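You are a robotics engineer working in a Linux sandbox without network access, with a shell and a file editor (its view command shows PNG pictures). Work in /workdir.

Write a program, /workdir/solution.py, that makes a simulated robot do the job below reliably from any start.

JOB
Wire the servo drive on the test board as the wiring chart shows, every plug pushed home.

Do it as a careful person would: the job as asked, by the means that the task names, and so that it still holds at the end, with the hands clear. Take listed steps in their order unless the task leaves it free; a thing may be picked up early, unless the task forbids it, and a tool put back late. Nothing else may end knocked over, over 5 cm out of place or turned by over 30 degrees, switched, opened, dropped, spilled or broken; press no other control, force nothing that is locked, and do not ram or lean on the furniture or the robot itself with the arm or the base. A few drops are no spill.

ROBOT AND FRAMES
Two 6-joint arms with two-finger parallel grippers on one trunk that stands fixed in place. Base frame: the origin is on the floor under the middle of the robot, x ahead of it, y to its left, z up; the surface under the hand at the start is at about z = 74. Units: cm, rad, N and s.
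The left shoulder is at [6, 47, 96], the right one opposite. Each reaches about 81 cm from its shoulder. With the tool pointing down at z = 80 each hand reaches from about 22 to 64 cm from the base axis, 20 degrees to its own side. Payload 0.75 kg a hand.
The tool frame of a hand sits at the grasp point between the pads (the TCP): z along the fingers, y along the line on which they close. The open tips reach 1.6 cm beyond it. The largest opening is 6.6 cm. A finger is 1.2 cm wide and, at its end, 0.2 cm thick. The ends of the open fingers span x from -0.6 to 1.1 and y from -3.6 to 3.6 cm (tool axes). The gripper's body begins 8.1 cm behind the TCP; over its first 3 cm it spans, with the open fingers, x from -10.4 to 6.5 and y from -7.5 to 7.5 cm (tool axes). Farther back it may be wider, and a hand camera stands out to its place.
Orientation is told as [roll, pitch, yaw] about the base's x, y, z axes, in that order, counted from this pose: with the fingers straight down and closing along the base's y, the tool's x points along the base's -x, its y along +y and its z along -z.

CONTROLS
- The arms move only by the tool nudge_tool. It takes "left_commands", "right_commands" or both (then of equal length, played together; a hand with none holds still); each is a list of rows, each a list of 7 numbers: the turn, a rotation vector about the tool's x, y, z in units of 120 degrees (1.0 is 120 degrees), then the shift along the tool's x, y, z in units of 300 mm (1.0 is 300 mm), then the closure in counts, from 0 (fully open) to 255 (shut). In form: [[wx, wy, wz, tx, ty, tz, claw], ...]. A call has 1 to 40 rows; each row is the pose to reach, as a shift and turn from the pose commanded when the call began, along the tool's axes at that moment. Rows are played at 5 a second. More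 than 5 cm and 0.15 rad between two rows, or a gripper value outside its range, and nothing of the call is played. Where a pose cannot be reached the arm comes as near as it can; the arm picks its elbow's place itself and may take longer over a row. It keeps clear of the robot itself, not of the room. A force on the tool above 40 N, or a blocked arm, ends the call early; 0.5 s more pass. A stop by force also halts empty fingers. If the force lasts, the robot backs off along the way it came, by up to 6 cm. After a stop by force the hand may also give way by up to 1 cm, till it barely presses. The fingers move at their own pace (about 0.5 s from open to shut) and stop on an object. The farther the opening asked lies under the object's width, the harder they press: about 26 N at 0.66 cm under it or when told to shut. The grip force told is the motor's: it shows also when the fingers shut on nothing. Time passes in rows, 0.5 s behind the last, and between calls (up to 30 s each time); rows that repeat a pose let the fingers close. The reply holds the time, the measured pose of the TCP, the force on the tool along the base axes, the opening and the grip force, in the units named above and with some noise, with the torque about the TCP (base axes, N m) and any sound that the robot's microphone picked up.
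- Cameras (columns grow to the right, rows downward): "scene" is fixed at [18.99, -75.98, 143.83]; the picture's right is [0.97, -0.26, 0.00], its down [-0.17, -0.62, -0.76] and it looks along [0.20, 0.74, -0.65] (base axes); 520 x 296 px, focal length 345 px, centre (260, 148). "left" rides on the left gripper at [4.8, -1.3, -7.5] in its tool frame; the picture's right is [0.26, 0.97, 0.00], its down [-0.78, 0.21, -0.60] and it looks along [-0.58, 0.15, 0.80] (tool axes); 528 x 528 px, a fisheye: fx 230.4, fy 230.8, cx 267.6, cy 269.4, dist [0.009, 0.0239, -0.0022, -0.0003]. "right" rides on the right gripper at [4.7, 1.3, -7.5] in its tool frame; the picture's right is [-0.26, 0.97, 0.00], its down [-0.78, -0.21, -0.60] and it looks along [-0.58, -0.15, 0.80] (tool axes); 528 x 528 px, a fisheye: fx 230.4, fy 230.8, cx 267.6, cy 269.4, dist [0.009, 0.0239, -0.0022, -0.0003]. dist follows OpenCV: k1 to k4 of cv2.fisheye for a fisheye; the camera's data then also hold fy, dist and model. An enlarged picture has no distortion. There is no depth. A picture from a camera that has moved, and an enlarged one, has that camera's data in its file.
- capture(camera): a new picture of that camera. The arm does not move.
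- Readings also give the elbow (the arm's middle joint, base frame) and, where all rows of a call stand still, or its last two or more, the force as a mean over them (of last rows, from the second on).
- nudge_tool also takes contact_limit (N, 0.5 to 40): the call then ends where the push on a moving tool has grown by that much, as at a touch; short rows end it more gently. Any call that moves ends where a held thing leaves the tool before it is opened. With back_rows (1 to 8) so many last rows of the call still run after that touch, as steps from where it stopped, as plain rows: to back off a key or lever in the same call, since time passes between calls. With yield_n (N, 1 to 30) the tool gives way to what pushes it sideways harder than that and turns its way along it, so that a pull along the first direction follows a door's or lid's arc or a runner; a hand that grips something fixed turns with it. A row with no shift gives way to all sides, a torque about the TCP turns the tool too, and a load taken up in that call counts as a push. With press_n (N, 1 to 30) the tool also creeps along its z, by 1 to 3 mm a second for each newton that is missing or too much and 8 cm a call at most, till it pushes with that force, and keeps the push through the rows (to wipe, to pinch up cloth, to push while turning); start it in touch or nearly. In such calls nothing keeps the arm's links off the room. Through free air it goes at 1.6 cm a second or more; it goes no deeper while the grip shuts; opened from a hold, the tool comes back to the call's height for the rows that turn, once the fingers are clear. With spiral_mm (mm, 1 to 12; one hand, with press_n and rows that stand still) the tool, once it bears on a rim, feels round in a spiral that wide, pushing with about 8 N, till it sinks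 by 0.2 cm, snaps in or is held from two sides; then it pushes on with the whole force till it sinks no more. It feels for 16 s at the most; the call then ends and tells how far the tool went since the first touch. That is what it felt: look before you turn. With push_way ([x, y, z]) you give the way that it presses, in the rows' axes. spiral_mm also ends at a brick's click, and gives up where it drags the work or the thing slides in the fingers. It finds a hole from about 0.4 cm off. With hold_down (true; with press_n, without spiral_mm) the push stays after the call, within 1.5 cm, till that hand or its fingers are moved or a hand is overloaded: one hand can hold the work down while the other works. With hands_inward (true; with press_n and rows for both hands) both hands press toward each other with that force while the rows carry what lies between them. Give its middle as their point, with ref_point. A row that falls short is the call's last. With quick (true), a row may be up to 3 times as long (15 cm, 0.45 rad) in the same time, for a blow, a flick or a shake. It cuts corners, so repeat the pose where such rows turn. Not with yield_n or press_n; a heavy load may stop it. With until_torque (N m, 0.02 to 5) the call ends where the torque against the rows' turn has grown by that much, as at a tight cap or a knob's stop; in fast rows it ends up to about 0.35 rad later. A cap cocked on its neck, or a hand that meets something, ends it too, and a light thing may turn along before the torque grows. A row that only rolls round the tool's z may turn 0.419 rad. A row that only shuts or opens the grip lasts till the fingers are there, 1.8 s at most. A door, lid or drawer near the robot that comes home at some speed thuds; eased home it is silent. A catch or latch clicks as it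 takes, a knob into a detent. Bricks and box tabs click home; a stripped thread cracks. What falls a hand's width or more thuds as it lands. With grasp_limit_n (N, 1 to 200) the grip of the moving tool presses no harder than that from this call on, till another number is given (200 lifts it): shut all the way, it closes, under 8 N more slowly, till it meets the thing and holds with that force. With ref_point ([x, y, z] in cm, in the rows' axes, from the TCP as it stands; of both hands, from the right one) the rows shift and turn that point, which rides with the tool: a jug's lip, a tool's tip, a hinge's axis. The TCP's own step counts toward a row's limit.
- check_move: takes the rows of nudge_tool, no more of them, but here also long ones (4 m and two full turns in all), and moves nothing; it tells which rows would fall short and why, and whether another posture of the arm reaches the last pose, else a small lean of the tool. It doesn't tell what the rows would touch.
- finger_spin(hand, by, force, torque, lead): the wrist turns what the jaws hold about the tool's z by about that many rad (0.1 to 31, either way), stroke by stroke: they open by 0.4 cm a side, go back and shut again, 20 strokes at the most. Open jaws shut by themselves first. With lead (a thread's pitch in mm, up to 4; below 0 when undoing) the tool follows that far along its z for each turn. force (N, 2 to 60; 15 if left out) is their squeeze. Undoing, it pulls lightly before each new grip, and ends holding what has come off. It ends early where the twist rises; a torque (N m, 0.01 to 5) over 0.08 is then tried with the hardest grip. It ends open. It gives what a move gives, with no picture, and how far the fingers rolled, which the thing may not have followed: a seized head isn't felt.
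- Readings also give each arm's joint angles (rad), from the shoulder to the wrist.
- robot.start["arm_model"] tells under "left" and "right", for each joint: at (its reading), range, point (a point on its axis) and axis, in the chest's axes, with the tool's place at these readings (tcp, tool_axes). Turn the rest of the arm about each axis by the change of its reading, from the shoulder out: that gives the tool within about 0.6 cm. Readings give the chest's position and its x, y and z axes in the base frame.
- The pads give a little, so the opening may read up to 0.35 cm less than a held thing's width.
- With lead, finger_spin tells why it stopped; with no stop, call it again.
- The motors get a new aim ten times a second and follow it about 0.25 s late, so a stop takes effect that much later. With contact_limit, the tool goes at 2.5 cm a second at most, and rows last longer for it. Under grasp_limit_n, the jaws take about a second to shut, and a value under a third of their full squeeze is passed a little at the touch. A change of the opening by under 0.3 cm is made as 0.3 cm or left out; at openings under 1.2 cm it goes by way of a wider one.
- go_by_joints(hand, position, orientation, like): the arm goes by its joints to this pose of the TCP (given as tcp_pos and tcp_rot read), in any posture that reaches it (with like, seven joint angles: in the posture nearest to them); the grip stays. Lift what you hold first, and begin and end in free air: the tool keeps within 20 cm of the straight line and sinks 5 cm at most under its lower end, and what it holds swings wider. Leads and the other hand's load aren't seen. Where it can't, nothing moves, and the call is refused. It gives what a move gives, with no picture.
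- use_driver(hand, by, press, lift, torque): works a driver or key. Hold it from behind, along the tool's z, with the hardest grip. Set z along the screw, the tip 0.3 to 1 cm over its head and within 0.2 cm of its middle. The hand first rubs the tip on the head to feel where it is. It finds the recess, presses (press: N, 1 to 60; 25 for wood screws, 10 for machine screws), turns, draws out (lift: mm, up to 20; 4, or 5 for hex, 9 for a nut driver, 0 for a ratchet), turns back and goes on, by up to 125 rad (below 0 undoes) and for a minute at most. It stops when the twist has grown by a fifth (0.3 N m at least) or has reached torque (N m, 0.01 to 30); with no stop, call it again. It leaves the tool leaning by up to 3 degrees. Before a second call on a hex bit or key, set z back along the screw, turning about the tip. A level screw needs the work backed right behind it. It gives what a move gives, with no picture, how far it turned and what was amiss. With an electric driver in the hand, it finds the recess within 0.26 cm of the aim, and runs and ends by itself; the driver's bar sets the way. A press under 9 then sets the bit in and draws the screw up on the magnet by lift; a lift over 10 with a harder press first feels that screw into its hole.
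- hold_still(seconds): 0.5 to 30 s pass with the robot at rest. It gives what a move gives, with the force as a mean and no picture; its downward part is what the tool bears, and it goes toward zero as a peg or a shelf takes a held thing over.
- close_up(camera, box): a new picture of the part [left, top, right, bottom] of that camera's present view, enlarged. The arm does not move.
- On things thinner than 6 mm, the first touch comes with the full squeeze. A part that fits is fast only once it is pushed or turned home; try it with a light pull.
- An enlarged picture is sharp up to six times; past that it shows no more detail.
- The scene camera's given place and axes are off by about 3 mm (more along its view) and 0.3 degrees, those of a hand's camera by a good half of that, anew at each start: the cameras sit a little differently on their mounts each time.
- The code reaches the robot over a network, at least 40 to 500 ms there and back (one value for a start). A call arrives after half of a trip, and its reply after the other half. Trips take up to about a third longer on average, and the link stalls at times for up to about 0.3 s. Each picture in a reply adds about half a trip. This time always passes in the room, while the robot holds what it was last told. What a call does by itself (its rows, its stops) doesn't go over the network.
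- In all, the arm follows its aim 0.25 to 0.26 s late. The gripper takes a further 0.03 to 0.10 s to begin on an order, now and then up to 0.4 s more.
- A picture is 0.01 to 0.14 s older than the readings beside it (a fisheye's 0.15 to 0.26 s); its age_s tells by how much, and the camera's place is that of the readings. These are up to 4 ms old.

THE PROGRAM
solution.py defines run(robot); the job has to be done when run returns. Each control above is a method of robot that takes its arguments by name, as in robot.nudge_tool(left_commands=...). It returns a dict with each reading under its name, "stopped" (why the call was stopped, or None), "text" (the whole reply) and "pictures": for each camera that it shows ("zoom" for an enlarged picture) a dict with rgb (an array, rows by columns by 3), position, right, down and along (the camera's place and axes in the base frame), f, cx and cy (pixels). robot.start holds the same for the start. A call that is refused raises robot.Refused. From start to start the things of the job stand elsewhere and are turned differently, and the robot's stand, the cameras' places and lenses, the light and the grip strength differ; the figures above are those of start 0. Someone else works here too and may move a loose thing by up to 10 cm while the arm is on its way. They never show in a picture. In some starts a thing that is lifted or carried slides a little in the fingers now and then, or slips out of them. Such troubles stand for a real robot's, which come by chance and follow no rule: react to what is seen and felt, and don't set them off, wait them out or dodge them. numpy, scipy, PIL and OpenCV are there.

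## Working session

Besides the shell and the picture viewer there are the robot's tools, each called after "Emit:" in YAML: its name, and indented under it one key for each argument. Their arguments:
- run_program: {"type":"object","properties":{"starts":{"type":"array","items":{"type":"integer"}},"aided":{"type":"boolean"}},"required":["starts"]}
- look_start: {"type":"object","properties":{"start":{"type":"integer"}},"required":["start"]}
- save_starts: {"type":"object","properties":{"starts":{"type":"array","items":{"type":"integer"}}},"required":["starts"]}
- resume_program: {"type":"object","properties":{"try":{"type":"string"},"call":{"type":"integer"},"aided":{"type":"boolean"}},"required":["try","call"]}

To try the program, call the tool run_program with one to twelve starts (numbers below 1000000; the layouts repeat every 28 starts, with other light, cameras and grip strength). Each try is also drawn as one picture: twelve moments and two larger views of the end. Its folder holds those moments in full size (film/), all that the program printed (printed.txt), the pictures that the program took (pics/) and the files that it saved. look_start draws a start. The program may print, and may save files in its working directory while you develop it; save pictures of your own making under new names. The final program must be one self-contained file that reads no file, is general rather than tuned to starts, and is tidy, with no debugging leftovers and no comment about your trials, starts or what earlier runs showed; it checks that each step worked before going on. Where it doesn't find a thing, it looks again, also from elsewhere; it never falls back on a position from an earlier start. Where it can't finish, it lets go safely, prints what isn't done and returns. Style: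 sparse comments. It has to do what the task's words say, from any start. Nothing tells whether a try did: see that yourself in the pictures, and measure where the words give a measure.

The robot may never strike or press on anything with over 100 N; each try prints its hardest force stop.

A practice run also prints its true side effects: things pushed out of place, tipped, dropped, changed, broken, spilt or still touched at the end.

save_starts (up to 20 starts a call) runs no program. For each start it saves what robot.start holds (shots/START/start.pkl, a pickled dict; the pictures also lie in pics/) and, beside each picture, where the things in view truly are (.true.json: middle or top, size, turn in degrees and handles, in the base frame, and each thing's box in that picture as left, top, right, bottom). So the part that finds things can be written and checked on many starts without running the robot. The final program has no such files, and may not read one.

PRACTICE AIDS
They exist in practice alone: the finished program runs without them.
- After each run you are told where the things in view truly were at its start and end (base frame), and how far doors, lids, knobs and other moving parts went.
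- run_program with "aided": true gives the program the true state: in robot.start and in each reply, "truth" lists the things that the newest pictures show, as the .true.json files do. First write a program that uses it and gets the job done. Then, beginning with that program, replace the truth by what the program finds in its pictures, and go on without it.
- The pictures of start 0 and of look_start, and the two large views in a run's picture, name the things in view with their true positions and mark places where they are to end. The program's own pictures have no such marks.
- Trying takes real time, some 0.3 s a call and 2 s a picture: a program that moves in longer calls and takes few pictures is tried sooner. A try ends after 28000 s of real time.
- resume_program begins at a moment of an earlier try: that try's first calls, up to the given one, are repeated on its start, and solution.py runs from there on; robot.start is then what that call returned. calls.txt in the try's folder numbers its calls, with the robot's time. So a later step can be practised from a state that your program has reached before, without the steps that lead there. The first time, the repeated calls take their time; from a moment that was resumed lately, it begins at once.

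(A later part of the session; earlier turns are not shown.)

```bash
cd /workdir && cat src/g_job.py
```

```text
# ---------------------------------------------------------------- the job

# Sideways and upward offsets (cm) with which a socket is tried, one after the other.
FEELERS = [(0, 0), (0, 0), (0, 0.2), (0, -0.2), (0.2, 0), (-0.2, 0)]
# Inner leads come before those whose loops would lie round them.
ORDER = ["POWER", "SENSOR", "PEDAL", "KEYS", "LAMP"]
PUSHES = [12, 15, 18, 21, 24, 27, 37]
HOME = TIP - 0.14
PATIENCE = 14
PARKED = 35


class Job:
    def __init__(self, robot):
        self.robot, self.cal = robot, Calibration()
        self.arms = [Arm(robot, hand, self.cal) for hand in SIDE]
        self.arms[0].partner, self.arms[1].partner = self.arms[::-1]
        self.planner = Planner(self.cal)
        self.leads = self.planner.leads
        self.troubles = (Trouble, robot.Refused)
        self.troubles = Exception  #DEV
        self.chance = np.random.default_rng(0)
        self.latched = set()
        # Counted for each socket:
        self.tries, self.misses, self.tows, self.relays, self.turns, self.reseats = (Counter() for _ in range(6))

    # ------------------------------------------------------------ looking

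    def look_from(self, arm, T):
        """A placed picture from that pose, and the socket marks that it shows."""
        arm.travel(arm.drawn_in(T), HIGH, settle=2)
        view = arm.look()
        return view, self.cal.observe(view)

    def view_from(self, arm, x, base_y, z, yaw=0.0, lean=0.0):
        arm.claw = claw_for(OPEN)
        return self.look_from(arm, tool_pose(self.planner.spot(x, base_y * arm.side, z), yaw * arm.side, lean))[0]

    def park(self, arm):
        return self.view_from(arm, -7, PARKED, 22)

    def clear_for(self, arm):
        """Parks the other arm if it is still out."""
        there = arm.partner.pose()[:3, 3]
        if there[2] < 19 or abs(apply(self.cal.board(), there)[1]) < 30:
            self.park(arm.partner)

    def nearer_arm(self, T):
        arm = min(self.arms, key=lambda arm: arm.extension(T))
        self.clear_for(arm)
        arm.claw = claw_for(OPEN)
        return arm

    def prepare(self):
        """Calibrates both arms on the socket labels and reads the chart."""
        for arm in self.arms:
            arm.jump(inverse(self.cal.board()) @ tool_pose([30, 35 * arm.side, 98], 0, 0.3))
        colours = None
        for arm in self.arms:
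            for place in ([31, 8, 94], [28, 14, 96], [33, 2, 92], [30, 20, 94]):
                arm.move(inverse(self.cal.board()) @ tool_pose(np.multiply(place, [1, arm.side, 1]), 0, 0.9), settle=2)
                if self.cal.acquire(arm.look()):
                    break
            else:
                raise Trouble("the board was not found")
            views = [arm.last] + [self.view_from(arm, *pose) for pose in (
                (-14, 5, 10, 0, 0.8), (-12, 10, 7, 0, 0.45), (-15, 18, 9, 0.8, 0.45), (-13, 18, 9, -0.9, 0.45))]
            for view in views:
                colours = colours or read_chart(view)
            for base_y in (14, 22, 8, 28, 2) * 2:
                colours = colours or read_chart(self.view_from(arm, -14, base_y, 14, 0, 1.0))
            self.park(arm)
        if not colours:
            raise Trouble("the chart could not be read")
        say(self.cal.x[:4], '\n', self.cal.x[4:21], '\n', self.cal.x[21:])  #DEV
        self.leads += [Lead(word, colour) for word, colour in colours.items()]

    def survey(self):
        views, details = [], []
        for arm, base_y in product(self.arms, (12, PARKED)):
            self.clear_for(arm)
            views.append(self.view_from(arm, -7, base_y, 22))
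            if sum(bool(lead.free()) for lead in self.leads) > 1:
                details.append(arm.zoom(views[-1], self.planner.spot(-14, base_y * arm.side, TABLE), 105))
                note(detail=details[-1].T)  #DEV
        return Survey(views, details, self.leads)

    def search(self, lead, end):
        """Looks from close by for a plug at the end of a lead's course."""
        T = tool_pose([np.clip(end[0], -20, -4) - 1, end[1], HIGH + 2], 0, 0.25)
        view, _ = self.look_from(self.nearer_arm(T), T)
        shapes = [lead] + [Lead(lead.word, lead.colour, True)] * lead.flat
        found = distinct([plug for shape in shapes for plug in find_plugs(view, shape)])
        say('NB search', [round(s, 2) for s, _ in found])  #DEV
        return next((lead.lying(*P[:2, 3], bearing(P)) for _, P in found if distance(P[:3, 3], end) < 5), None)

    def examine(self, arm, lead, y, T):
        """Depth and pitch of the plug in the socket at y, as seen from T; zeros if there is none."""
        wide, marks = self.look_from(arm, T)
        view = arm.zoom(wide, [-1.8, y, 0], 60)
        view.maps["black"] = -3 * np.log(cv2.GaussianBlur(grey_of(view), (0, 0), 1.5) + 15)
        P, agreement = best_fit(view, lead, [plugged(y), plugged(y, 0.5)], [0.4, 0.03, 0.03, 0, 0.05, 0.04], 0.3, pivot=NOSE)
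        hole_shows = (SOCKETS.index((lead.word, y)), 2) in marks
        say('examine', lead.colour, y, lead.filled.get(y), step_between(plugged(y), P), round(agreement, 2), int(hole_shows), true(arm, lead, y * EY))  #DEV
        note(word=lead.word, P=inverse(view.T) @ P, txt=f'{agreement:.2f}', socket=y)  #DEV
        if hole_shows or agreement < 0.3:
            return 0.0, 0.0
        # The outline looks a little small, and a rear end that seems too low also seems too far in.
        pitch = step_between(plugged(y), P)[4]
        return max(apply(P, NOSE * EX)[0] + 1.9 * pitch - 0.07, 0.1), pitch + 0.025

    def depths(self, lead, y):
        """How deep a plug sits in the socket at y, as seen from one place after another."""
        for x in (-4, -6, -5):
            T = tool_pose([x, y, HIGH], 0, 0.5)
            yield self.examine(self.nearer_arm(T), lead, y, T)[0]

    def looks_home(self, y, depth):
        return y in self.latched and depth > HOME - 0.04 * self.reseats[y]

    def inspect(self):
        """Looks at every plug that counts as home; tells whether they all are."""
        fine = True
        for y, lead in sorted((y, lead) for lead in self.leads for y, home in lead.filled.items() if home):
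            if not any(self.looks_home(y, depth) for depth in self.depths(lead, y)):
                say('NB not home', lead.colour, y)  #DEV
                fine = lead.filled[y] = False
        for arm in self.arms:
            arm.popped = False
        return fine

    # ------------------------------------------------------------ on the table

    def sight(self, view, lead, P):
        """Refines the pose of a plug that lies near P, flat or on its edge."""
        fits = []
        for shape in [lead] + [Lead(lead.word, lead.colour, True)] * (lead.width > 2):
            Q, agreement = fit_plug(view, shape, shape.lying(*P[:2, 3], bearing(P)), [0.5, 0.5, 0.1, 0, 0.03, 0.2], 0.7)
            fits.append((plug_scores(view, shape, Q[None])[0] + 0.5 * agreement - 0.15 * (shape is not lead), Q))
        score, Q = max(fits, key=lambda fit: fit[0])
        say('close', step_between(P, Q), [round(f[0], 2) for f in fits])  #DEV
        note(word=lead.word, P=inverse(view.T) @ Q, txt=f'{score:.2f}')  #DEV
        if score < 0.45:
            raise Trouble("the plug is not where it was seen")
        return Q

    def clear_grip(self, arm, view, lead, P, grip, y, usable):
        """Shifts the grip along the plug to where no other lead is in the fingers' way."""
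        others = [other for other in self.leads if other is not lead]
        across = np.linspace(-1, 1, 7) * lead.width / 2
        beside = lead.width / 2 + np.array([0.25, 0.5, 0.75])
        choices = []
        for along in (-0.55, -0.1, -1.0, 0.35):
            xs = along + np.linspace(-0.8, 0.8, 9)
            on_top = share_of(view, others, apply(P, patch(xs, 0.6 * across) + 0.8 * EZ))
            arch = apply(P, patch(np.linspace(along - 0.8, NOSE, 20), 1.4 * across) + 0.8 * EZ)
            arch[:, 2] = np.maximum(arch[:, 2], TABLE * ramp(arch[:, 0], -6, -17))
            above = 1.5 * share_of(view, [other for other in others if other.filled], arch)
            next_to = share_of(view, others, apply(P, patch(xs - 0.3, np.r_[beside, -beside]) - 0.3 * EZ))
            choice = grip.changed(along=along, gap=0.35 * (next_to > 0.04))
            if usable(choice):
                choices.append((on_top + above + 0.3 * next_to + 0.02 * abs(along + 0.5),
                                on_top + above + max(next_to - 0.2, 0), choice))
            say('  along', along, np.array([on_top, above, next_to]), usable(choice))  #DEV
        if not choices:
            raise Trouble("the plug is out of reach")
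        _, covered, choice = min(choices, key=lambda choice: choice[0])
        if covered > 0.05 * max(self.tows[y], 2):
            raise Entangled("another lead lies over the plug")
        return choice

    def make_room(self, arm, view, lead, P, grip):
        """Slides the plug away from a cord that lies beside it, holding it above that cord; returns the shift."""
        others = [other for other in self.leads if other is not lead]

        def taken(side, out):
            strip = patch(np.linspace(-1.6, 0.6, 12), side * (lead.width / 2 + np.arange(0.2, out, 0.2)))
            return share_of(view, others, apply(P, strip - 0.4 * EZ))

        side = max((1, -1), key=lambda side: taken(side, 0.9))
        T, shift = grip.changed(gap=0.55).on(lead, P), -1.3 * side * P[:3, 1]
        say('  room', np.array([taken(side, 0.9), taken(-side, 2.1)]))  #DEV
        if taken(side, 0.9) < 0.12 or taken(-side, 2.1) > 0.04 or not self.planner.can_take(arm, lead, shifted(P, shift), grip):
            return np.zeros(3)
        say('NB room')  #DEV
        arm.move(shifted(T, 2.5 * EZ), T, shift=1.5)
        arm.grip(0)
        arm.move(shifted(T, shift + 0.1 * EZ), shift=0.7)
        arm.grip(lead.width + grip.play)
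        return shift

    def pick(self, arm, lead, P, grip, y, direct, first=True):
        """Takes the plug that lies near P and lifts it; returns its frame on the tool."""

        def usable(choice):
            return self.planner.can_take(arm, lead, P, choice) and (
                not direct or self.planner.cost(arm, lead, y, choice) < np.inf)

        self.clear_for(arm)
        arm.claw = claw_for(lead.width + grip.play)
        for _ in range(3):
            view, _ = self.look_from(arm, shifted(grip.on(lead, P), 5 * EZ))
            Q = self.sight(view, lead, P)
            moved = step_between(P, Q)
            P = lead.lying(Q[0, 3], Q[1, 3], bearing(Q))
            grip = grip if usable(grip) else next(filter(usable, GRIPS), grip)
            if np.abs(moved[:2]).max() < 0.8 and abs(moved[5]) < 0.2:
                break
        grip = self.clear_grip(arm, view, lead, P, grip, y, usable)
        T = grip.on(lead, P)
        arm.claw = claw_for(lead.width + grip.play)
        if first and grip.gap:
            shift = self.make_room(arm, view, lead, P, grip)
            if shift.any():
                return self.pick(arm, lead, shifted(P, shift), grip.changed(gap=0.0), y, direct, False)
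        arm.move(shifted(T, 2.5 * EZ), T, shift=1.5)
        say('down', step_between(T, arm.pose()), 'dz', round(arm.pose()[2, 3] - T[2, 3], 2), arm.force(), arm.stopped)  #DEV
        if arm.stopped or arm.pose()[2, 3] - T[2, 3] + grip.gap > 0.9:
            raise Entangled("the fingers came down on something")
        arm.grip(0)
        say('grip', arm.width(), arm.stopped)  #DEV
        if not lead.height - 0.3 < arm.width() < lead.width - 0.05 + lead.flat * (0.08 + abs(grip.tilt)):
            raise Trouble("the fingers did not close on the plug alone")
        held = inverse(grip.offset(lead))
        held[[0, 2], 3] = apply(inverse(arm.pose()), Q[:3, 3])[[0, 2]]
        back = shifted(T, 1.5 * EZ - 2.5 * P[:3, 0])
        if not self.planner.fits(arm, back, lead.width):
            back = shifted(T, 1.5 * EZ)
        arm.move(shifted(T, 0.7 * EZ), back, shifted(back, 5 * EZ))
        self.check_hold(arm, lead)
        return held

    def check_hold(self, arm, lead):
        if arm.width() < lead.height - 0.4:
            raise Trouble("the plug has slipped out")
        if arm.stopped:
            raise Entangled("the hand was stopped")

    def holds_more(self, arm, lead, held):
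        """Whether another lead has come up with the plug: it stays beside it in the picture while the hand moves."""
        area = apply(held, grid((-4.5, 1.4, -0.6), -EY, EX, 28, 75, 0.1))
        colours = [other.colour for other in self.leads if other is not lead]

        def seen_beside():
            view, points = arm.look(), apply(arm.pose(), area)
            seen = [view.sample(points, np.minimum(view.maps[colour], cord(view, colour)))[0] for colour in colours]
            return ramp(np.stack(seen, -1), 0.35, 0.7) * view.past_fingers(points)[..., None]

        here, seen = arm.pose(), seen_beside()
        for way in (1, -1):
            T = shifted(here, 2.5 * way * here[:3, 1] * [1, 1, 0] + EZ)
            if seen.sum((0, 1)).max() > 25 and self.planner.fits(arm, T, lead.width):
                say('NB beside', colours[seen.sum((0, 1)).argmax()], round(seen.sum((0, 1)).max()))  #DEV
                arm.move(T, settle=2)
                seen = np.minimum(seen, cv2.dilate(seen_beside(), np.ones((5, 5))))
        return seen.sum((0, 1)).max() > 25

    def lay_down(self, arm, lead, T):
        arm.travel(shifted(T, 3 * EZ), HIGH - 2, settle=0)
        arm.move(shifted(T, 0.15 * EZ), shift=1.5)
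        arm.grip(arm.width() + 1.3)
        arm.move(shifted(T, -1.5 * T[:3, 2]), shifted(T, 6 * EZ - 1.5 * T[:3, 2]), settle=0)

    def put_back(self, arm, lead, held, places):
        """Lays the plug on the first of these places that the arm reaches."""
        T = next((Q @ inverse(held) for Q in places if self.planner.can_lay(arm, lead, Q @ inverse(held))), None)
        if T is None:
            raise Trouble("no place to lay the plug")
        self.lay_down(arm, lead, T)

    def turn_over(self, arm, lead, held, places, y):
        """Lays a plug that stood on its edge onto its broad side."""
        self.turns[y] += 1
        for way, Q in product((1, -1), places):
            T = Q @ rolled(0.95 * way * (-1) ** self.turns[y] * arm.side) @ inverse(held)
            T = shifted(T, (TABLE - apply(T, hand_points(arm.width() + 1.3))[:, 2].min()) * EZ)
            if self.planner.can_lay(arm, lead, T, 0.2) and np.abs(self.cal.joints(arm.hand, T) - arm.joints()).max() < 2.5:
                say('NB turn over', Q[:2, 3], round(bearing(Q), 2))  #DEV
                return self.lay_down(arm, lead, T)
        raise Trouble("no place to turn the plug over")

    def draw_out(self, arm, lead, held, survey):
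        """Pulls a lead lengthwise to its own side, so that its far plug comes out from under the others."""
        inner, far = lead.sockets[1] * lead.side, survey.courses[lead][0, 1] * lead.side
        strands = [at * lead.side for other in self.leads for at in other.filled if far - 4 < at * lead.side < inner]
        if survey.overlaid(lead) and far < inner - 6:
            strands.append(inner - 6)
        x = np.clip(survey.courses[lead][:, 0].mean() - 2, -20, -13)
        for short in range(0, 20, 2) if strands else ():
            y = lead.side * (max(strands) + 5 + lead.span - short)
            T = frame(turn(EZ * lead.side), [x, y, 2.0]) @ inverse(held)
            if self.planner.fits(arm, T, lead.width):
                say('NB draw', round(y), short)  #DEV
                return arm.travel(T, 2.0)

    def tow(self, survey, lead, y):
        """Pinches the lead and pulls its plug out into the open."""
        self.tows[y] += 1
        self.misses[y] = 0
        plan = self.planner.towing(self.arms, survey.pulls(lead, y, self.chance))
        if plan is None:
            raise Trouble("the cord is out of reach")
        arm, T, shift, opening = plan
        say('PLAN', lead.colour, y, arm.hand, '[TOW direct', T[:2, 3], round(heading(T), 2), shift[:2], 'end', survey.courses[lead][-1, :2])  #DEV
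        self.clear_for(arm)
        arm.claw = claw_for(opening)
        view, _ = self.look_from(arm, shifted(T, 5 * EZ))
        offsets = np.linspace(-2, 2, 41)
        points = apply(T, patch(np.linspace(-0.3, 1.3, 9), offsets) + 1.3 * EZ)
        seen = view.sample(points[None], cord(view, lead.colour))[0].reshape(9, -1).mean(0)
        best = np.argmax(gaussian_filter1d(seen, 2) - 0.08 * np.abs(offsets))
        if seen[best] < 0.15:
            raise Trouble("the cord is not where it was seen")
        end, T = shifted(T, shift), shifted(T, offsets[best] * T[:3, 1])
        arm.move(shifted(T, 4 * EZ), T, shift=1.5)
        arm.grip(0)
        say('grip', arm.width(), arm.stopped, offsets[best], seen[best])  #DEV
        if arm.width() < opening - 1:
            lift = EZ * (2 if arm.width() < 0.5 else 0.6)
            arm.move(shifted(T, lift), shifted(end, lift), shifted(end, 0.3 * EZ), shift=1.5)
        self.let_go(arm)

    def let_go(self, arm):
        """Opens the fingers and lifts the hand clear."""
        if arm.claw == 255:
            arm.grip(arm.width() + 1.2)
        arm.move(raised(arm.pose(), HIGH), settle=0)

    # ------------------------------------------------------------ at the sockets

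    def in_hand(self, arm, lead, held):
        """Measures where the plug sits in the fingers, against the labels where they show."""
        wide = arm.look()
        self.cal.observe(wide)
        tool = arm.pose()
        expected = (tool if arm.mount is None else wide.T @ inverse(arm.mount)) @ held
        view = arm.zoom(wide, apply(expected, 0.3 * EX), 68)
        starts = [stepped(expected, [0, 0, up, 0, pitch, 0]) for up, pitch in ((0, 0), (0, 0.11), (0.3, -0.11))]
        P, _ = best_fit(view, lead, starts, [0.4, 0.06, 0.3, 0.03 * lead.flat, 0.1, 0.03], 0.4, lead.flat)
        say('in hand', step_between(expected, P), round(_, 2), 0, arm.width())  #DEV
        note(word=lead.word, P=inverse(view.T) @ P, txt=f'{_:.2f}', board=P, held=held)  #DEV
        # Seen from behind, a pitch looks larger than it is, and the tip higher and farther out.
        nose = stepped(P, [NOSE - 0.07, 0, 0, 0, 0.016 - 0.1 * step_between(expected, P)[4], 0])
        return inverse(tool) @ stepped(nose, [-NOSE, 0, 0, 0, 0, 0])

    def plug_in(self, arm, lead, taken, y):
        held = taken
        self.latched.discard(y)
        arm.snapped, arm.off = False, np.zeros(3)
        say('EXP', round(arm.extension(plugged(y) @ inverse(held)), 1))  #DEV
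        for number, feeler in enumerate(FEELERS):
            if number < 2:
                arm.move(plugged(y, -2.5, 1.0) @ inverse(held), plugged(y, -2.0) @ inverse(held), shift=1.0, settle=2)
                self.check_hold(arm, lead)
                held = self.in_hand(arm, lead, taken)
            hole = y * EY + np.r_[0, feeler]
            if self.enter(arm, lead, held, hole):
                return self.seat(arm, lead, held, y, hole)
            arm.move(shifted(arm.pose(), -2.2 * EX), shift=0.6, settle=0)
            self.check_hold(arm, lead)
            arm.regain_aim()
        raise Trouble("the plug does not go in")

    def enter(self, arm, lead, held, hole):
        """Runs the tip up to the hole and pushes lightly; tells whether it has gone in."""

        def tool(depth, up=0.0):
            return plugged(hole[1], depth, hole[2] + up) @ inverse(held)

        def depth():
            return apply(arm.pose() @ held, NOSE * EX)[0]

        tip = lambda: apply(arm.pose() @ held, NOSE * EX) - hole  #DEV
        arm.tell = lambda: say('  run', tip(), true(arm, lead, hole))  #DEV
        arm.run_up(tool(-2.5, 1.0), tool(-1.5), tool(-0.45))
        arm.move(shifted(tool(0.1), arm.off), shift=0.3)
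        say('  in', tip(), true(arm, lead, hole))  #DEV
        for force, least in ((4, -1), (8, 0.0), (12, 0.1), (15, 0.25)):
            stopped = arm.bear(tool(0.2), hole, force * EX)
            say(f'  E{force}', tip(), np.round(arm.push()), true(arm, lead, hole), extra(arm) or '')  #DEV
            if stopped or not least < depth() < 0.3:
                break
        say('enter', force, round(depth(), 2))  #DEV
        return arm.snapped or depth() > 0.25

    def drive(self, arm, lead, held, hole, forces):
        """Pushes or pulls a plug in its socket with these forces in turn, straight and without side force."""
        aside, up = 0.0, 0.0
        for force in forces:
            nose, middle = apply(arm.pose() @ held, [NOSE * EX, -0.5 * EX]) - hole
            if arm.snapped or not arm.aim_known or not 0 < nose[0] < TIP + 0.6:
                break
            aside = np.clip(aside - 0.4 * arm.push()[1] * (force > PUSHES[0]), -6, 6)
            up = np.clip(up - 0.6 * middle[2], -0.4, 0.4)
            P = plugged(hole[1] + np.clip(middle[1], -0.2, 0.2), nose[0], hole[2] + up)
            arm.bear(P @ inverse(held), hole, force * EX + aside * EY)
            say(f'  F{force}', *(apply(arm.pose() @ held, [NOSE * EX, -0.5 * EX]) - hole), np.round(arm.push()), true(arm, lead, hole), round(aside), str(extra(arm) or '')[:40])  #DEV
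            used = force  #DEV
        say('push', locals().get('used', 0), round(apply(arm.pose() @ held, NOSE * EX)[0], 2), 'SNAP' * arm.snapped)  #DEV
        for force in (19, 0) if arm.snapped and arm.push()[0] < 19 else (0,):
            if arm.aim_known:
                arm.bear(arm.pose(), hole, force * EX)
                say(f'  G{force}', np.round(arm.push()), true(arm, lead, hole), str(extra(arm) or '')[:40])  #DEV
        return apply(arm.pose() @ held, NOSE * EX)[0]

    def seat(self, arm, lead, held, y, hole):
        """Pushes ever harder till the plug snaps home; then lets go."""
        lead.filled[y] = False
        self.drive(arm, lead, held, hole, PUSHES[:-2] if y in self.latched else PUSHES)
        here = arm.pose()
        arm.grip(lead.width + 1.3)
        arm.move(shifted(here, 2 * EZ - 0.3 * EX), shifted(here, HIGH * EZ - 2 * EX), settle=0)
        if arm.snapped:
            lead.filled[y] = True
            self.latched.add(y)

    def reseat(self, lead, y):
        """Takes hold of a plug that stands proud of its socket and pushes it home, or at times plugs it in anew."""
        self.reseats[y] += 1
        choices = [(self.planner.cost(arm, lead, y, grip) + 0.4 * self.chance.random(), arm, grip)
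                   for arm in self.arms for grip in PLAIN if grip.lean > 0.35]
        _, arm, grip = min(choices, key=lambda choice: choice[0])
        say('PLAN', lead.colour, y, arm.hand, [round(v, 2) for v in vars(grip).values()], 'direct RESEAT')  #DEV
        held = inverse(rolled(self.planner.pushing(arm, lead, y, grip.offset(lead))[1]) @ grip.offset(lead))
        self.clear_for(arm)
        arm.claw, arm.snapped, arm.off = claw_for(lead.width + 1.3), False, np.zeros(3)
        depth, pitch = self.examine(arm, lead, y, plugged(y, -1.0, 4.0) @ inverse(held))
        if not depth:
            del lead.filled[y]
            return
        if self.reseats[y] > 1 and self.looks_home(y, depth):
            lead.filled[y] = True
            return
        T = frame(turn(EY * pitch), [depth, y, 0]) @ plugged(0, 0) @ inverse(held)
        arm.tell = lambda: say('  run', (arm.pose() - T)[:3, 3], true(arm, lead, y * EY))  #DEV
        arm.run_up(shifted(T, 1.5 * EZ - 0.8 * EX), shifted(T, -0.8 * EX), T)
        arm.grip(0)
        say('grip', arm.width(), arm.stopped, true(arm, lead, y * EY))  #DEV
        arm.move(shifted(plugged(y, depth) @ inverse(held), arm.off))
        if self.reseats[y] % 3 == 0 and self.drive(arm, lead, held, y * EY, -np.array(PUSHES) - 8) <= 0:
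            say('NB pulled out')  #DEV
            del lead.filled[y]
            arm.move(plugged(y, -2.5) @ inverse(held), shift=0.6, settle=0)
            arm.regain_aim()
            return self.deliver(arm, lead, held, y, [lead.lying(-11, y, 0)])
        self.seat(arm, lead, held, y, y * EY)

    def deliver(self, arm, lead, held, y, places):
        """Plugs in what the hand holds before the socket, or else lays it down."""
        try:
            self.plug_in(arm, lead, held, y)
        except self.troubles:
            if y not in lead.filled and arm.width() > 1:
                self.put_back(arm, lead, held, places)
            raise

    # ------------------------------------------------------------ the order of things

    def urgency(self, survey, lead):
        """A lead that may fall comes first, then those that lie on top, are begun or lie in front."""
        tries = sum(self.tries[y] for y in lead.sockets)
        return (30 * survey.hangs(lead) - 8 * survey.overlaid(lead) + 5 * len(lead.filled) - 0.5 * ORDER.index(lead.word)
                + 0.05 * survey.courses[lead][:, 0].mean() - 20 * (tries // 9))

    def blocked(self, survey, lead):
        y = lead.free()[0]
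        return self.misses[y] > 1 or self.tows[y] < 3 and survey.would_hook(lead, y)

    def advance(self, leads):
        """Brings one plug into its socket, or nearer to that."""
        survey = self.survey()
        lead = max(leads, key=lambda lead: self.urgency(survey, lead))
        if not lead.filled and self.tows[lead.sockets[0]] and self.blocked(survey, lead):
            survey.swap_ends(lead)
            if survey.next_plug(lead) is None or self.blocked(survey, lead):
                survey.swap_ends(lead)
            say('NB swap', lead.sockets[0])  #DEV
        y = lead.free()[0]
        self.tries[y] += 1
        P = survey.next_plug(lead)
        say(' ', [(l.colour, len(survey.plugs[l]), survey.overlaid(l)) for l in leads], survey.courses[lead][-1, :2], survey.would_hook(lead, y))  #DEV
        if P is None:
            P = self.search(lead, survey.courses[lead][-1])
        if P is None:
            for at in lead.free():
                if any(self.depths(lead, at)):
                    say('NB found in socket', lead.colour, at)  #DEV
                    lead.filled[at] = False
                    return
        if P is None or self.blocked(survey, lead):
            return self.tow(survey, lead, y)
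        effort, grip, arm = min(((*self.planner.direct(arm, lead, P, y), arm) for arm in self.arms), key=lambda c: c[0])
        least = min(self.planner.cost(arm, lead, y, grip) for arm in self.arms for grip in PLAIN)
        say('   effort', y, round(effort, 2), round(least, 2))  #DEV
        Q = None
        if effort > least + 1 + self.relays[y]:
            self.relays[y] += 1
            arm, grip, Q = self.planner.relay(self.arms, lead, P, y, survey.places(lead, P, y)) or (arm, grip, None)
        if grip is None:
            return self.tow(survey, lead, y)
        say('PLAN', lead.colour, y, arm.hand, [round(v, 2) for v in vars(grip).values()], 'direct' if Q is None else (Q[:2, 3], round(bearing(Q), 2)))  #DEV
        try:
            self.handle(survey, arm, lead, P, grip, y, Q)
        except self.troubles as trouble:
            self.misses[y] += 1 + isinstance(trouble, Entangled)
            raise

    def handle(self, survey, arm, lead, P, grip, y, Q):
        """Takes the plug at P to the place Q on the table or, without one, into the socket at y."""
        held = self.pick(arm, lead, P, grip, y, Q is None)
        try:
            if self.tows[y] < 4 and self.holds_more(arm, lead, held):
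                raise Entangled("another lead has come up with the plug")
            if lead.flat and arm.width() < (lead.width + lead.height) / 2 - 0.11:
                return self.turn_over(arm, lead, held, survey.places(lead, P, y), y)
            if Q is not None:
                return self.put_back(arm, lead, held, [Q, *survey.places(lead, Q, y)])
            if not lead.filled:
                self.draw_out(arm, lead, held, survey)
            level = held @ rolled(-self.planner.pushing(arm, lead, y, inverse(held))[1])
            arm.travel(plugged(y, -3.0, 3.0) @ inverse(level), HIGH - 1, settle=0)
        except self.troubles:
            if arm.width() > 1:
                self.put_back(arm, lead, held, [P, *survey.places(lead, P, y)])
            raise
        self.deliver(arm, lead, level, y, survey.places(lead, lead.lying(-12, y, 0), y))

    def step(self):
        """Does the next thing; tells whether there is more to do."""
        if any(arm.popped for arm in self.arms):
            self.inspect()
        for lead in self.leads:
            for y, home in lead.filled.items():
                if not home and self.reseats[y] < PATIENCE:
                    self.reseat(lead, y)
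                    return True
        leads = [lead for lead in self.leads if lead.free() and self.tries[lead.free()[0]] < PATIENCE]
        if not leads:
            return not self.inspect()
        self.advance(leads)
        return True

    def work(self):
        for _ in range(90):
            if not checkpoint(self): return  #DEV
            try:
                if not self.step():
                    return
            except self.troubles as trouble:
                say('TROUBLE', trouble, '' if isinstance(trouble, Trouble) else '\n' + traceback.format_exc())  #DEV
                self.withdraw()

    def withdraw(self):
        for arm in self.arms:
            try:
                self.let_go(arm)
                arm.aim_known = False
                self.park(arm)
            except self.troubles:
                pass


def run(robot):
    job = Job(robot)
    try:
        job.prepare()
        job.work()
    except job.troubles as trouble:
        print("Stopped:", trouble)
    job.withdraw()
    for lead in job.leads:
        for y in lead.sockets:
            if not lead.filled.get(y):
                print(f"Not done: the {lead.colour} lead is not home in a {lead.word} socket.")
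```

```bash
cd /workdir && cat src/f_survey.py src/f_plan.py
```

```text
# ---------------------------------------------------------------- the table

def distance(a, b):
    return np.linalg.norm((a - b)[..., :2], axis=-1)


def lengths(course):
    return np.r_[0, np.cumsum(distance(course[1:], course[:-1]))]


def overhang(points):
    """How far points lie outside the safe part of the table."""
    return np.maximum(np.abs(points[..., 1] + 2) - 36, 0) + np.maximum(-22.5 - points[..., 0], 0)


def between(value, a, b):
    return (value - a) * (value - b) < 0


class Survey:
    """What lies on the table: a map of each colour, and each unfinished lead's loose plugs and course."""

    PITCH = 0.25
    AREA = grid((-0.4, 37.8, TABLE + 0.3), -EY, -EX, 322, 104, PITCH)
    SPOTS = grid((-7.0, 34.0, TABLE), -EY, -EX, 37, 8, 2.0).reshape(-1, 3)

    def __init__(self, views, details, leads):
        self.leads = leads
        self.maps = {colour: np.zeros(self.AREA.shape[:2], np.float32) for colour in COLOURS}
        nearest = np.full(self.AREA.shape[:2], np.inf)
        for view in views:
            far = distance(self.AREA, view.T[:3, 3])
            use = view.shows(view.project(self.AREA)) & view.past_fingers(self.AREA) & (far < nearest)
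            nearest[use] = far[use]
            for colour in COLOURS:
                self.maps[colour][use] = np.clip(view.sample(self.AREA, cord(view, colour))[0][use], 0, 1)
            for lead in leads:
                for y in lead.filled:
                    outline = view.project(apply(plugged(y), np.r_[1.2 * lead.body, BOOT]))
                    if view.shows(outline).all():
                        cv2.fillConvexPoly(view.maps[lead.colour], cv2.convexHull(outline.astype(np.int32)), 0)
        self.plugs = {}
        for lead in leads:
            if lead.free():
                found = distinct([plug for view in views for plug in find_plugs(view, lead)])
                self.plugs[lead] = [P for score, P in found if score > 0.55][:len(lead.free())]
        self.courses = {lead: self.course(lead) for lead in self.plugs}
        self.traces = {lead: self.trace(lead, details) for lead, course in self.courses.items() if len(course) > 4}

    def cell(self, points):
        cells = np.rint((self.AREA[0, 0, :2] - points[..., :2]) / self.PITCH).astype(int)
        return tuple(np.moveaxis(np.clip(cells, 0, np.array(self.AREA.shape[:2]) - 1), -1, 0))

    def others(self, lead):
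        return np.max([image for colour, image in self.maps.items() if colour != lead.colour], axis=0)

    def space(self, lead):
        """For each cell, how far away the nearest other lead is."""
        free = cv2.GaussianBlur(self.others(lead), (0, 0), 0.7) < 0.4
        return self.PITCH * cv2.distanceTransform(free.astype(np.uint8), cv2.DIST_L2, 3)

    def follow(self, lead, start, end=None, allowed=True):
        """The lead's course from a point to another, or to its far end."""
        own = ramp(self.maps[lead.colour], 0.1, 0.6) * allowed
        toll = (1 + 9 * (1 - own) ** 2 * (1 - 0.5 * ramp(self.others(lead), 0.2, 0.6))).ravel()
        index = np.arange(own.size).reshape(own.shape)
        pairs = np.concatenate([[a.ravel(), b.ravel()] for a, b in (
            (index[1:], index[:-1]), (index[:, 1:], index[:, :-1]),
            (index[1:, 1:], index[:-1, :-1]), (index[1:, :-1], index[:-1, 1:]))], axis=1)
        places, source = self.AREA.reshape(-1, 3), index[self.cell(start)]
        weights = distance(*places[pairs]) * toll[pairs].mean(0)
        cost, before = dijkstra(coo_matrix((weights, pairs), (own.size,) * 2), False, source, True)
        before[source] = source
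        run, back = distance(places, places[before]), before
        for _ in range(10):
            run, back = run + run[back], back[back]
        path = [np.argmax(run - 0.3 * cost) if end is None else index[self.cell(end)]]
        while path[-1] != source:
            path.append(before[path[-1]])
        return gaussian_filter1d(places[path[::-1]], 2, axis=0, mode="nearest")

    def course(self, lead):
        """The lead's course, toward the end that is to be plugged in next."""
        ends = [np.array([-5.0, y, 0]) for y in lead.filled] + [P[:3, 3] for P in self.plugs[lead]]
        if not ends:
            thick = cv2.GaussianBlur(self.maps[lead.colour], (0, 0), 2)
            ends = [self.follow(lead, self.AREA.reshape(-1, 3)[np.argmax(thick)])[-1]]
        course = self.follow(lead, *ends)
        if len(ends) == 2 and lengths(course)[-1] < 0.4 * lead.span:
            # The lead lies in a closed loop, which is followed from the plug's rear.
            loop = self.follow(lead, apply(self.plugs[lead][-1], -4 * EX), allowed=distance(self.AREA, ends[1]) > 3.5)
            course = np.r_[loop[::-1], np.linspace(loop[0], [*ends[1][:2], loop[0, 2]], 16)[1:]]
        outward = (course[-1, 1] - course[0, 1]) * lead.side > 0 and not (len(ends) == 1 and overhang(course[-1]) > 2)
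        return course if lead.filled or outward else course[::-1]

    def swap_ends(self, lead):
        lead.sockets.reverse()
        self.courses[lead] = self.courses[lead][::-1]

    def next_plug(self, lead):
        return next((P for P in self.plugs[lead] if distance(P[:3, 3], self.courses[lead][-1]) < 1.5), None)

    def trace(self, lead, details):
        """Closely spaced points along the whole lead, and how much of its width shows at each (0 to 1)."""
        course = self.courses[lead]
        ways = unit(np.gradient(course, axis=0))
        course = np.r_[course[:1] - 1.4 * ways[0], course, course[-1:] + 1.4 * ways[-1]]
        run = lengths(course)
        points = np.stack([np.interp(np.arange(0, run[-1], 0.08), run, axis) for axis in course.T], -1)
        across = np.linspace(-0.5, 0.5, 21)[:, None] * np.cross(EZ, unit(np.gradient(points, axis=0)))[:, None]
        widths, nearest = np.zeros(len(points)), np.full(len(points), np.inf)
        for view in details:
            seen, inside = view.sample(points[:, None] + across, ramp(cord(view, lead.colour), 0.3, 0.6))
            far = distance(points, view.T[:3, 3])
            use = inside.all(1) & (far < nearest)
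            nearest[use], widths[use] = far[use], seen[use].sum(1)
        shown = np.clip(widths / (np.median(widths) + 0.1), 0, 1)
        # A plug is too wide to be hidden; it counts as lying under a cord that runs on unbroken.
        for P in self.plugs[lead]:
            shown[distance(points, P[:3, 3]) < 1.9] = 0.55
        return points, shown

    def lies_under(self, lead, other):
        """Whether the other lead hides this one at any place where they meet."""
        (own, own_shown), (theirs, their_shown) = self.traces[lead], self.traces[other]
        close = distance(own[:, None], theirs) < 0.3
        meetings, count = label(close.any(1))
        for k in range(1, count + 1):
            here = meetings == k
            if lead.colour < other.colour: note(cross=(lead.colour, other.colour, own[here].mean(0), own_shown[here].min(), their_shown[close[here].any(0)].min()))  #DEV
            if own_shown[here].min() < min(0.8, their_shown[close[here].any(0)].min() - 0.05):
                return True
        return False

    def overlaid(self, lead):
        """How many loose leads lie on this one."""
        return sum(self.lies_under(lead, other) for other in self.traces if other is not lead and lead in self.traces)

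    def hangs(self, lead):
        """Whether one end of a loose lead has slid over the table's edge."""
        return not lead.filled and len(self.plugs[lead]) == 1 and overhang(self.courses[lead][0]) > 2

    def would_hook(self, lead, y):
        """Whether the way to the socket at y leads back over a fixed lead that this one passes."""
        course = self.courses[lead]
        beside = y + 2 * np.sign(course[-1, 1] - y)
        return abs(course[-1, 1] - y) > 2 and any(
            (between(course[:, 1], beside, course[-1, 1]) & (self.maps[other.colour][self.cell(course)] > 0.4)).any()
            for other in self.leads if other is not lead and other.filled)

    def drawbacks(self, lead, points, y):
        """How badly each point suits a plug that is to go into the socket at y."""
        x, side = points[..., 0], points[..., 1]
        fenced = sum(between(at, y, side + 2.5 * np.sign(side - y)) & (x > -19)
                     for other in self.leads if other is not lead for at in other.filled)
        crowded = 3 - np.minimum(self.space(lead)[self.cell(points)], 3)
        astray = np.maximum(np.abs(x + 15) - 5, 0) + np.maximum(np.abs(side + 2) - 34, 0)
        return 0.6 * astray + 2 * np.minimum(fenced, 2) + crowded + 0.05 * np.abs(side - y)

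    def slack(self, lead, points, used=0.0):
        """Whether the lead is long enough to reach each point, less what is used of it."""
        return np.all([distance(points, plugged(at)[:3, 3]) < lead.span - used - 5 for at in lead.filled], axis=0)

    def places(self, lead, P, y):
        """Poses on the table for a plug that comes from P, the best first."""
        space = self.space(lead)
        costs = self.drawbacks(lead, self.SPOTS, y) + 0.08 * distance(self.SPOTS, P[:3, 3])
        places = []
        for spot, cost in zip(self.SPOTS, np.where(self.slack(lead, self.SPOTS), costs, np.inf)):
            for yaw in np.arange(-3, 4) * np.pi / 6 if cost < np.inf else ():
                Q = lead.lying(*spot[:2], yaw)
                ends = min(space[self.cell(apply(Q, patch([-2.5, 2.5], [0])))].min(), 2)
                places.append((cost + 0.6 * abs(wrap(yaw - bearing(P))) - 0.5 * ends, Q))
        return [Q for _, Q in sorted(places, key=lambda place: place[0])]

    def pulls(self, lead, y, chance):
        """Ways to tow the next plug into the open: point, direction there, shift and opening; the best first."""
        course, space = self.courses[lead][::-1], self.space(lead)
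        run = lengths(course)
        holds = []
        for length in np.arange(4.5, min(run[-1] - 4, lead.span - 12), 1.0):
            behind, point, ahead = (course[np.searchsorted(run, length + more)] for more in (-1, 0, 1))
            holds.append((length, point, np.arctan2(*(behind - ahead)[1::-1]), 26, 2.0))
        P = self.next_plug(lead)
        if P is not None:
            holds += [(0, apply(P, along * EX), bearing(P), 9, lead.width + 1.1) for along in (-2.6, -1.2, 0)]
        pulls = []
        for length, point, yaw, farthest, opening in holds:
            gap, shifts = distance(self.SPOTS, course[0]), (self.SPOTS - point) * [1, 1, 0]
            trailed = (self.SPOTS - course[0]) * np.maximum(1 - length / gap, 0)[:, None]
            # The cords are stiff: an end that the hand moves toward is shoved ahead.
            shoved = shifts @ unit(course[0] - point) > 0.3 * distance(self.SPOTS, point)
            plug = course[0] + np.where(shoved[:, None], shifts, trailed)
            way = unit(course[-1] - point) * (not lead.filled)
            tail = course[-1] + np.maximum(shifts @ way, 0)[:, None] * way
            costs = (self.drawbacks(lead, plug, y) + 0.8 * np.maximum(5 - distance(plug, course[0]), 0)
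                     + 2 * overhang(plug) + 2 * overhang(tail) + 0.06 * distance(self.SPOTS, point)
                     + (0.08 * length or 2.5) + 0.3 * length * shoved + 3 * max(2 - space[self.cell(point)], 0)
                     + 6 * (self.maps[lead.colour][self.cell(point)] < 0.2) + chance.random())
            costs[~(self.slack(lead, self.SPOTS, length) & (distance(self.SPOTS, point) < farthest))] = np.inf
            pulls += [(costs[k], point, yaw, shifts[k], opening) for k in np.argsort(costs)[:12] if costs[k] < np.inf]
        return [pull[1:] for pull in sorted(pulls, key=lambda pull: pull[0])]
# ---------------------------------------------------------------- planning

HIGH = 7.0
PLATFORM_FRONT, PLATFORM_TOP = 18.7, 86.0
# What stands on the board: least x, least y, greatest y and top.
FIXTURES = [(-0.15, -39.0, 31.0, 3.5), (1.5, -13.0, 31.0, 5.4), (3.3, -38.0, -26.0, 15.2),
            (14.0, -45.0, 45.0, 30.0)]
FINGER = np.array([(x, y, z) for z, thick in zip(np.linspace(1.6, -5, 8), (0.1, 0.7, 1.3, 1.6, 1.9, 2.2, 2.5, 2.6))
                   for x in (0.1 - 0.364 * (1.6 - z), 1.0 + 0.333 * (1.6 - z)) for y in (0, thick)])
HAND = np.array([(x, y, -7.3) for x in (-2, 2) for y in np.linspace(-7.6, 7.6, 11)]
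                + [(x, y, z) for x, z in ((6.6, -7), (-7, -9), (-10.3, -9.6), (-11.3, -12)) for y in (-2.6, 0, 2.6)])


def hand_points(opening):
    finger = FINGER + EY * opening / 2
    return np.r_[finger, finger * [1, -1, 1], HAND]


class Grip:
    """How the fingers take a plug: leaning along it, tilted round it, turned, and where along its body."""

    def __init__(self, lean, tilt=0.0, twist=0.0, along=-0.55, play=1.3, gap=0.0):
        self.lean, self.tilt, self.twist, self.along, self.play, self.gap = lean, tilt, twist, along, play, gap

    def changed(self, **values):
        return Grip(**{**vars(self), **values})

    def cost(self):
        return abs(self.lean - 0.5) + 0.6 * (self.lean > 0.8) + 3 * abs(self.tilt) + 2 * abs(np.sin(self.twist))

    def offset(self, lead):
        """The tool's frame on the plug once the fingers have squared it."""
        sin, cos = np.sin(self.lean), np.cos(self.lean)
        lowest = self.gap - lead.height / 2 + (lead.width + self.play) / 2 * abs(np.sin(self.tilt))
        up = 1.6 * cos + sin + lowest / np.cos(self.tilt)
        way = np.sign(np.cos(self.twist))
        return tool_pose([self.along - way * (up * sin - 0.55) / cos, 0, up], np.pi * (way < 0), self.lean)

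    def on(self, lead, P):
        """The tool's pose to take the plug that lies at P."""
        turned = turn(EZ * (bearing(P) + np.arctan(np.tan(self.twist)))) @ turn(EX * self.tilt)
        return frame(turned, P[:3, 3]) @ self.offset(lead)


LEANS = (0.0, 0.15, 0.3, 0.4, 0.5, 0.6, 0.72, 0.84)
GRIPS = sorted((Grip(lean, tilt, twist, play=0.9 if tilt else 1.3) for lean in LEANS
                for tilt in (0, 0.13, -0.13, 0.25, -0.25, 0.38, -0.38) for twist in (0, 0.25, -0.25)), key=Grip.cost)
PLAIN = [grip for grip in GRIPS if not grip.tilt and not grip.twist]
REVERSED = [grip.changed(twist=np.pi) for grip in GRIPS if not grip.twist and grip.lean < 0.5]


class Planner:
    """Tells which poses and grips are within reach and clear of the furniture."""

    def __init__(self, calibration):
        self.cal, self.leads = calibration, []

    def spot(self, x, base_y, z):
        B = self.cal.board()
        return np.array([x, (base_y - B[1, 3] - B[1, 0] * x) / B[1, 1], z])

    def fits(self, arm, T, opening, own=None, bend=0.14):
        """Whether the hand has room at T, the plug in the socket own aside, with the wrist bent at least that far."""
        if not arm.reaches(T, 0.03) or self.cal.joints(arm.hand, T)[4] < bend:
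            return False
        points = hand_points(opening)
        x, y, z = apply(T, points).T
        plugs = [(-5.5, at - lead.width / 2 - 0.3, at + lead.width / 2 + 0.3, 1.1)
                 for lead in self.leads for at in lead.filled if at != own]
        if any(((x > front) & (y > low) & (y < high) & (z < top)).any() for front, low, high, top in FIXTURES + plugs):
            return False
        read = apply(forward(arm.hand, self.cal.joints(arm.hand, T)), points)
        return z.min() > TABLE - 0.4 and not ((read[:, 0] < PLATFORM_FRONT) & (read[:, 2] < PLATFORM_TOP)).any()

    def can_take(self, arm, lead, P, grip):
        T = grip.on(lead, P)
        return self.fits(arm, T, lead.width + grip.play) and arm.reaches(raised(T, HIGH))

    def pushing(self, arm, lead, y, offset):
        """Cost and roll of the plug with which this arm best pushes it in at y; the cost is infinite if it can't."""
        choices = [(np.inf, 0.0)]
        for roll in (0.0,) if lead.flat else (0.0, 0.15 * arm.side, 0.3 * arm.side):
            poses = [plugged(y, depth, z) @ rolled(roll) @ offset for depth, z in ((TIP, 0), (-2.5, 0), (0, HIGH))]
            cost = 0.02 * max(arm.extension(poses[0]) - 50, 0) ** 2 + abs(roll) + 4 * max(0.28 - offset[0, 2], 0)
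            if cost < min(choices)[0] and all(self.fits(arm, T, lead.width + 0.8, y, 0.25) for T in poses):
                choices.append((cost, roll))
        return min(choices)

    def cost(self, arm, lead, y, grip):
        return grip.cost() + self.pushing(arm, lead, y, grip.offset(lead))[0]

    def direct(self, arm, lead, P, y, grips=GRIPS):
        """Cost and best grip for this arm to both take the plug and push it into the socket at y."""
        best = (np.inf, None)
        for grip in grips if arm.near(P) and arm.near(plugged(y)) else ():
            if grip.cost() < best[0] and self.can_take(arm, lead, P, grip):
                best = min(best, (self.cost(arm, lead, y, grip), grip), key=lambda choice: choice[0])
        return best

    def can_lay(self, arm, lead, T, bend=0.14):
        return arm.near(T) and self.fits(arm, T, lead.width + 1.3, bend=bend) and arm.reaches(shifted(T, 9 * EZ))

    def relay(self, arms, lead, P, y, places):
        """Arm, grip and one of these places on the table from which the plug can then be plugged in."""
        costs = {(arm, grip): self.cost(arm, lead, y, grip) for arm in arms for grip in PLAIN}
        takers = [(arm, [grip for grip in PLAIN if costs[arm, grip] < min(costs.values()) + 0.4]) for arm in arms]
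        givers = {}
        for grip in GRIPS + REVERSED:
            for arm in arms:
                kind = (arm, grip.lean, grip.twist > 3)
                if kind not in givers and arm.near(P) and self.can_take(arm, lead, P, grip):
                    givers[kind] = (arm, grip)
        for Q in places if givers else ():
            if any(all(self.direct(arm, lead, shifted(Q, -EY * arm.side * spare), y, grips)[1] for spare in (3, 0))
                   for arm, grips in takers if grips):
                for arm, grip in givers.values():
                    if self.can_lay(arm, lead, Q @ grip.offset(lead)):
                        return arm, grip, Q
        return None

    def towing(self, arms, pulls):
        """Arm, pose for pinching the lead, shift and opening, for the first of these pulls that can be made."""
        for point, yaw, shift, opening in pulls:
            poses = [frame(turn(EZ * (yaw + flip)), [*point[:2], TABLE]) @ rolled(tilt)
                     @ tool_pose([0, 0, 1.6 * np.cos(lean) + np.sin(lean) + abs(tilt) / 2], 0, lean)
                     for lean in (0.15, 0.45) for flip in (0, np.pi) for tilt in (0, 0.22, -0.22)]
            options = [(arm.extension(T) + 8 * abs(heading(T)) + 100 * abs(T[2, 1]), arm, T) for T in poses for arm in arms]
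            for _, arm, T in sorted(options, key=lambda option: option[0]):
                way = [shifted(T, by) for by in (0, 4 * EZ, 10 * EZ, shift, shift + 10 * EZ, shift / 2 + 2 * EZ)]
                if abs(heading(T)) < 2 and all(self.fits(arm, pose, opening, bend=0.2) for pose in way):
                    return arm, T, shift, opening
        return None
```

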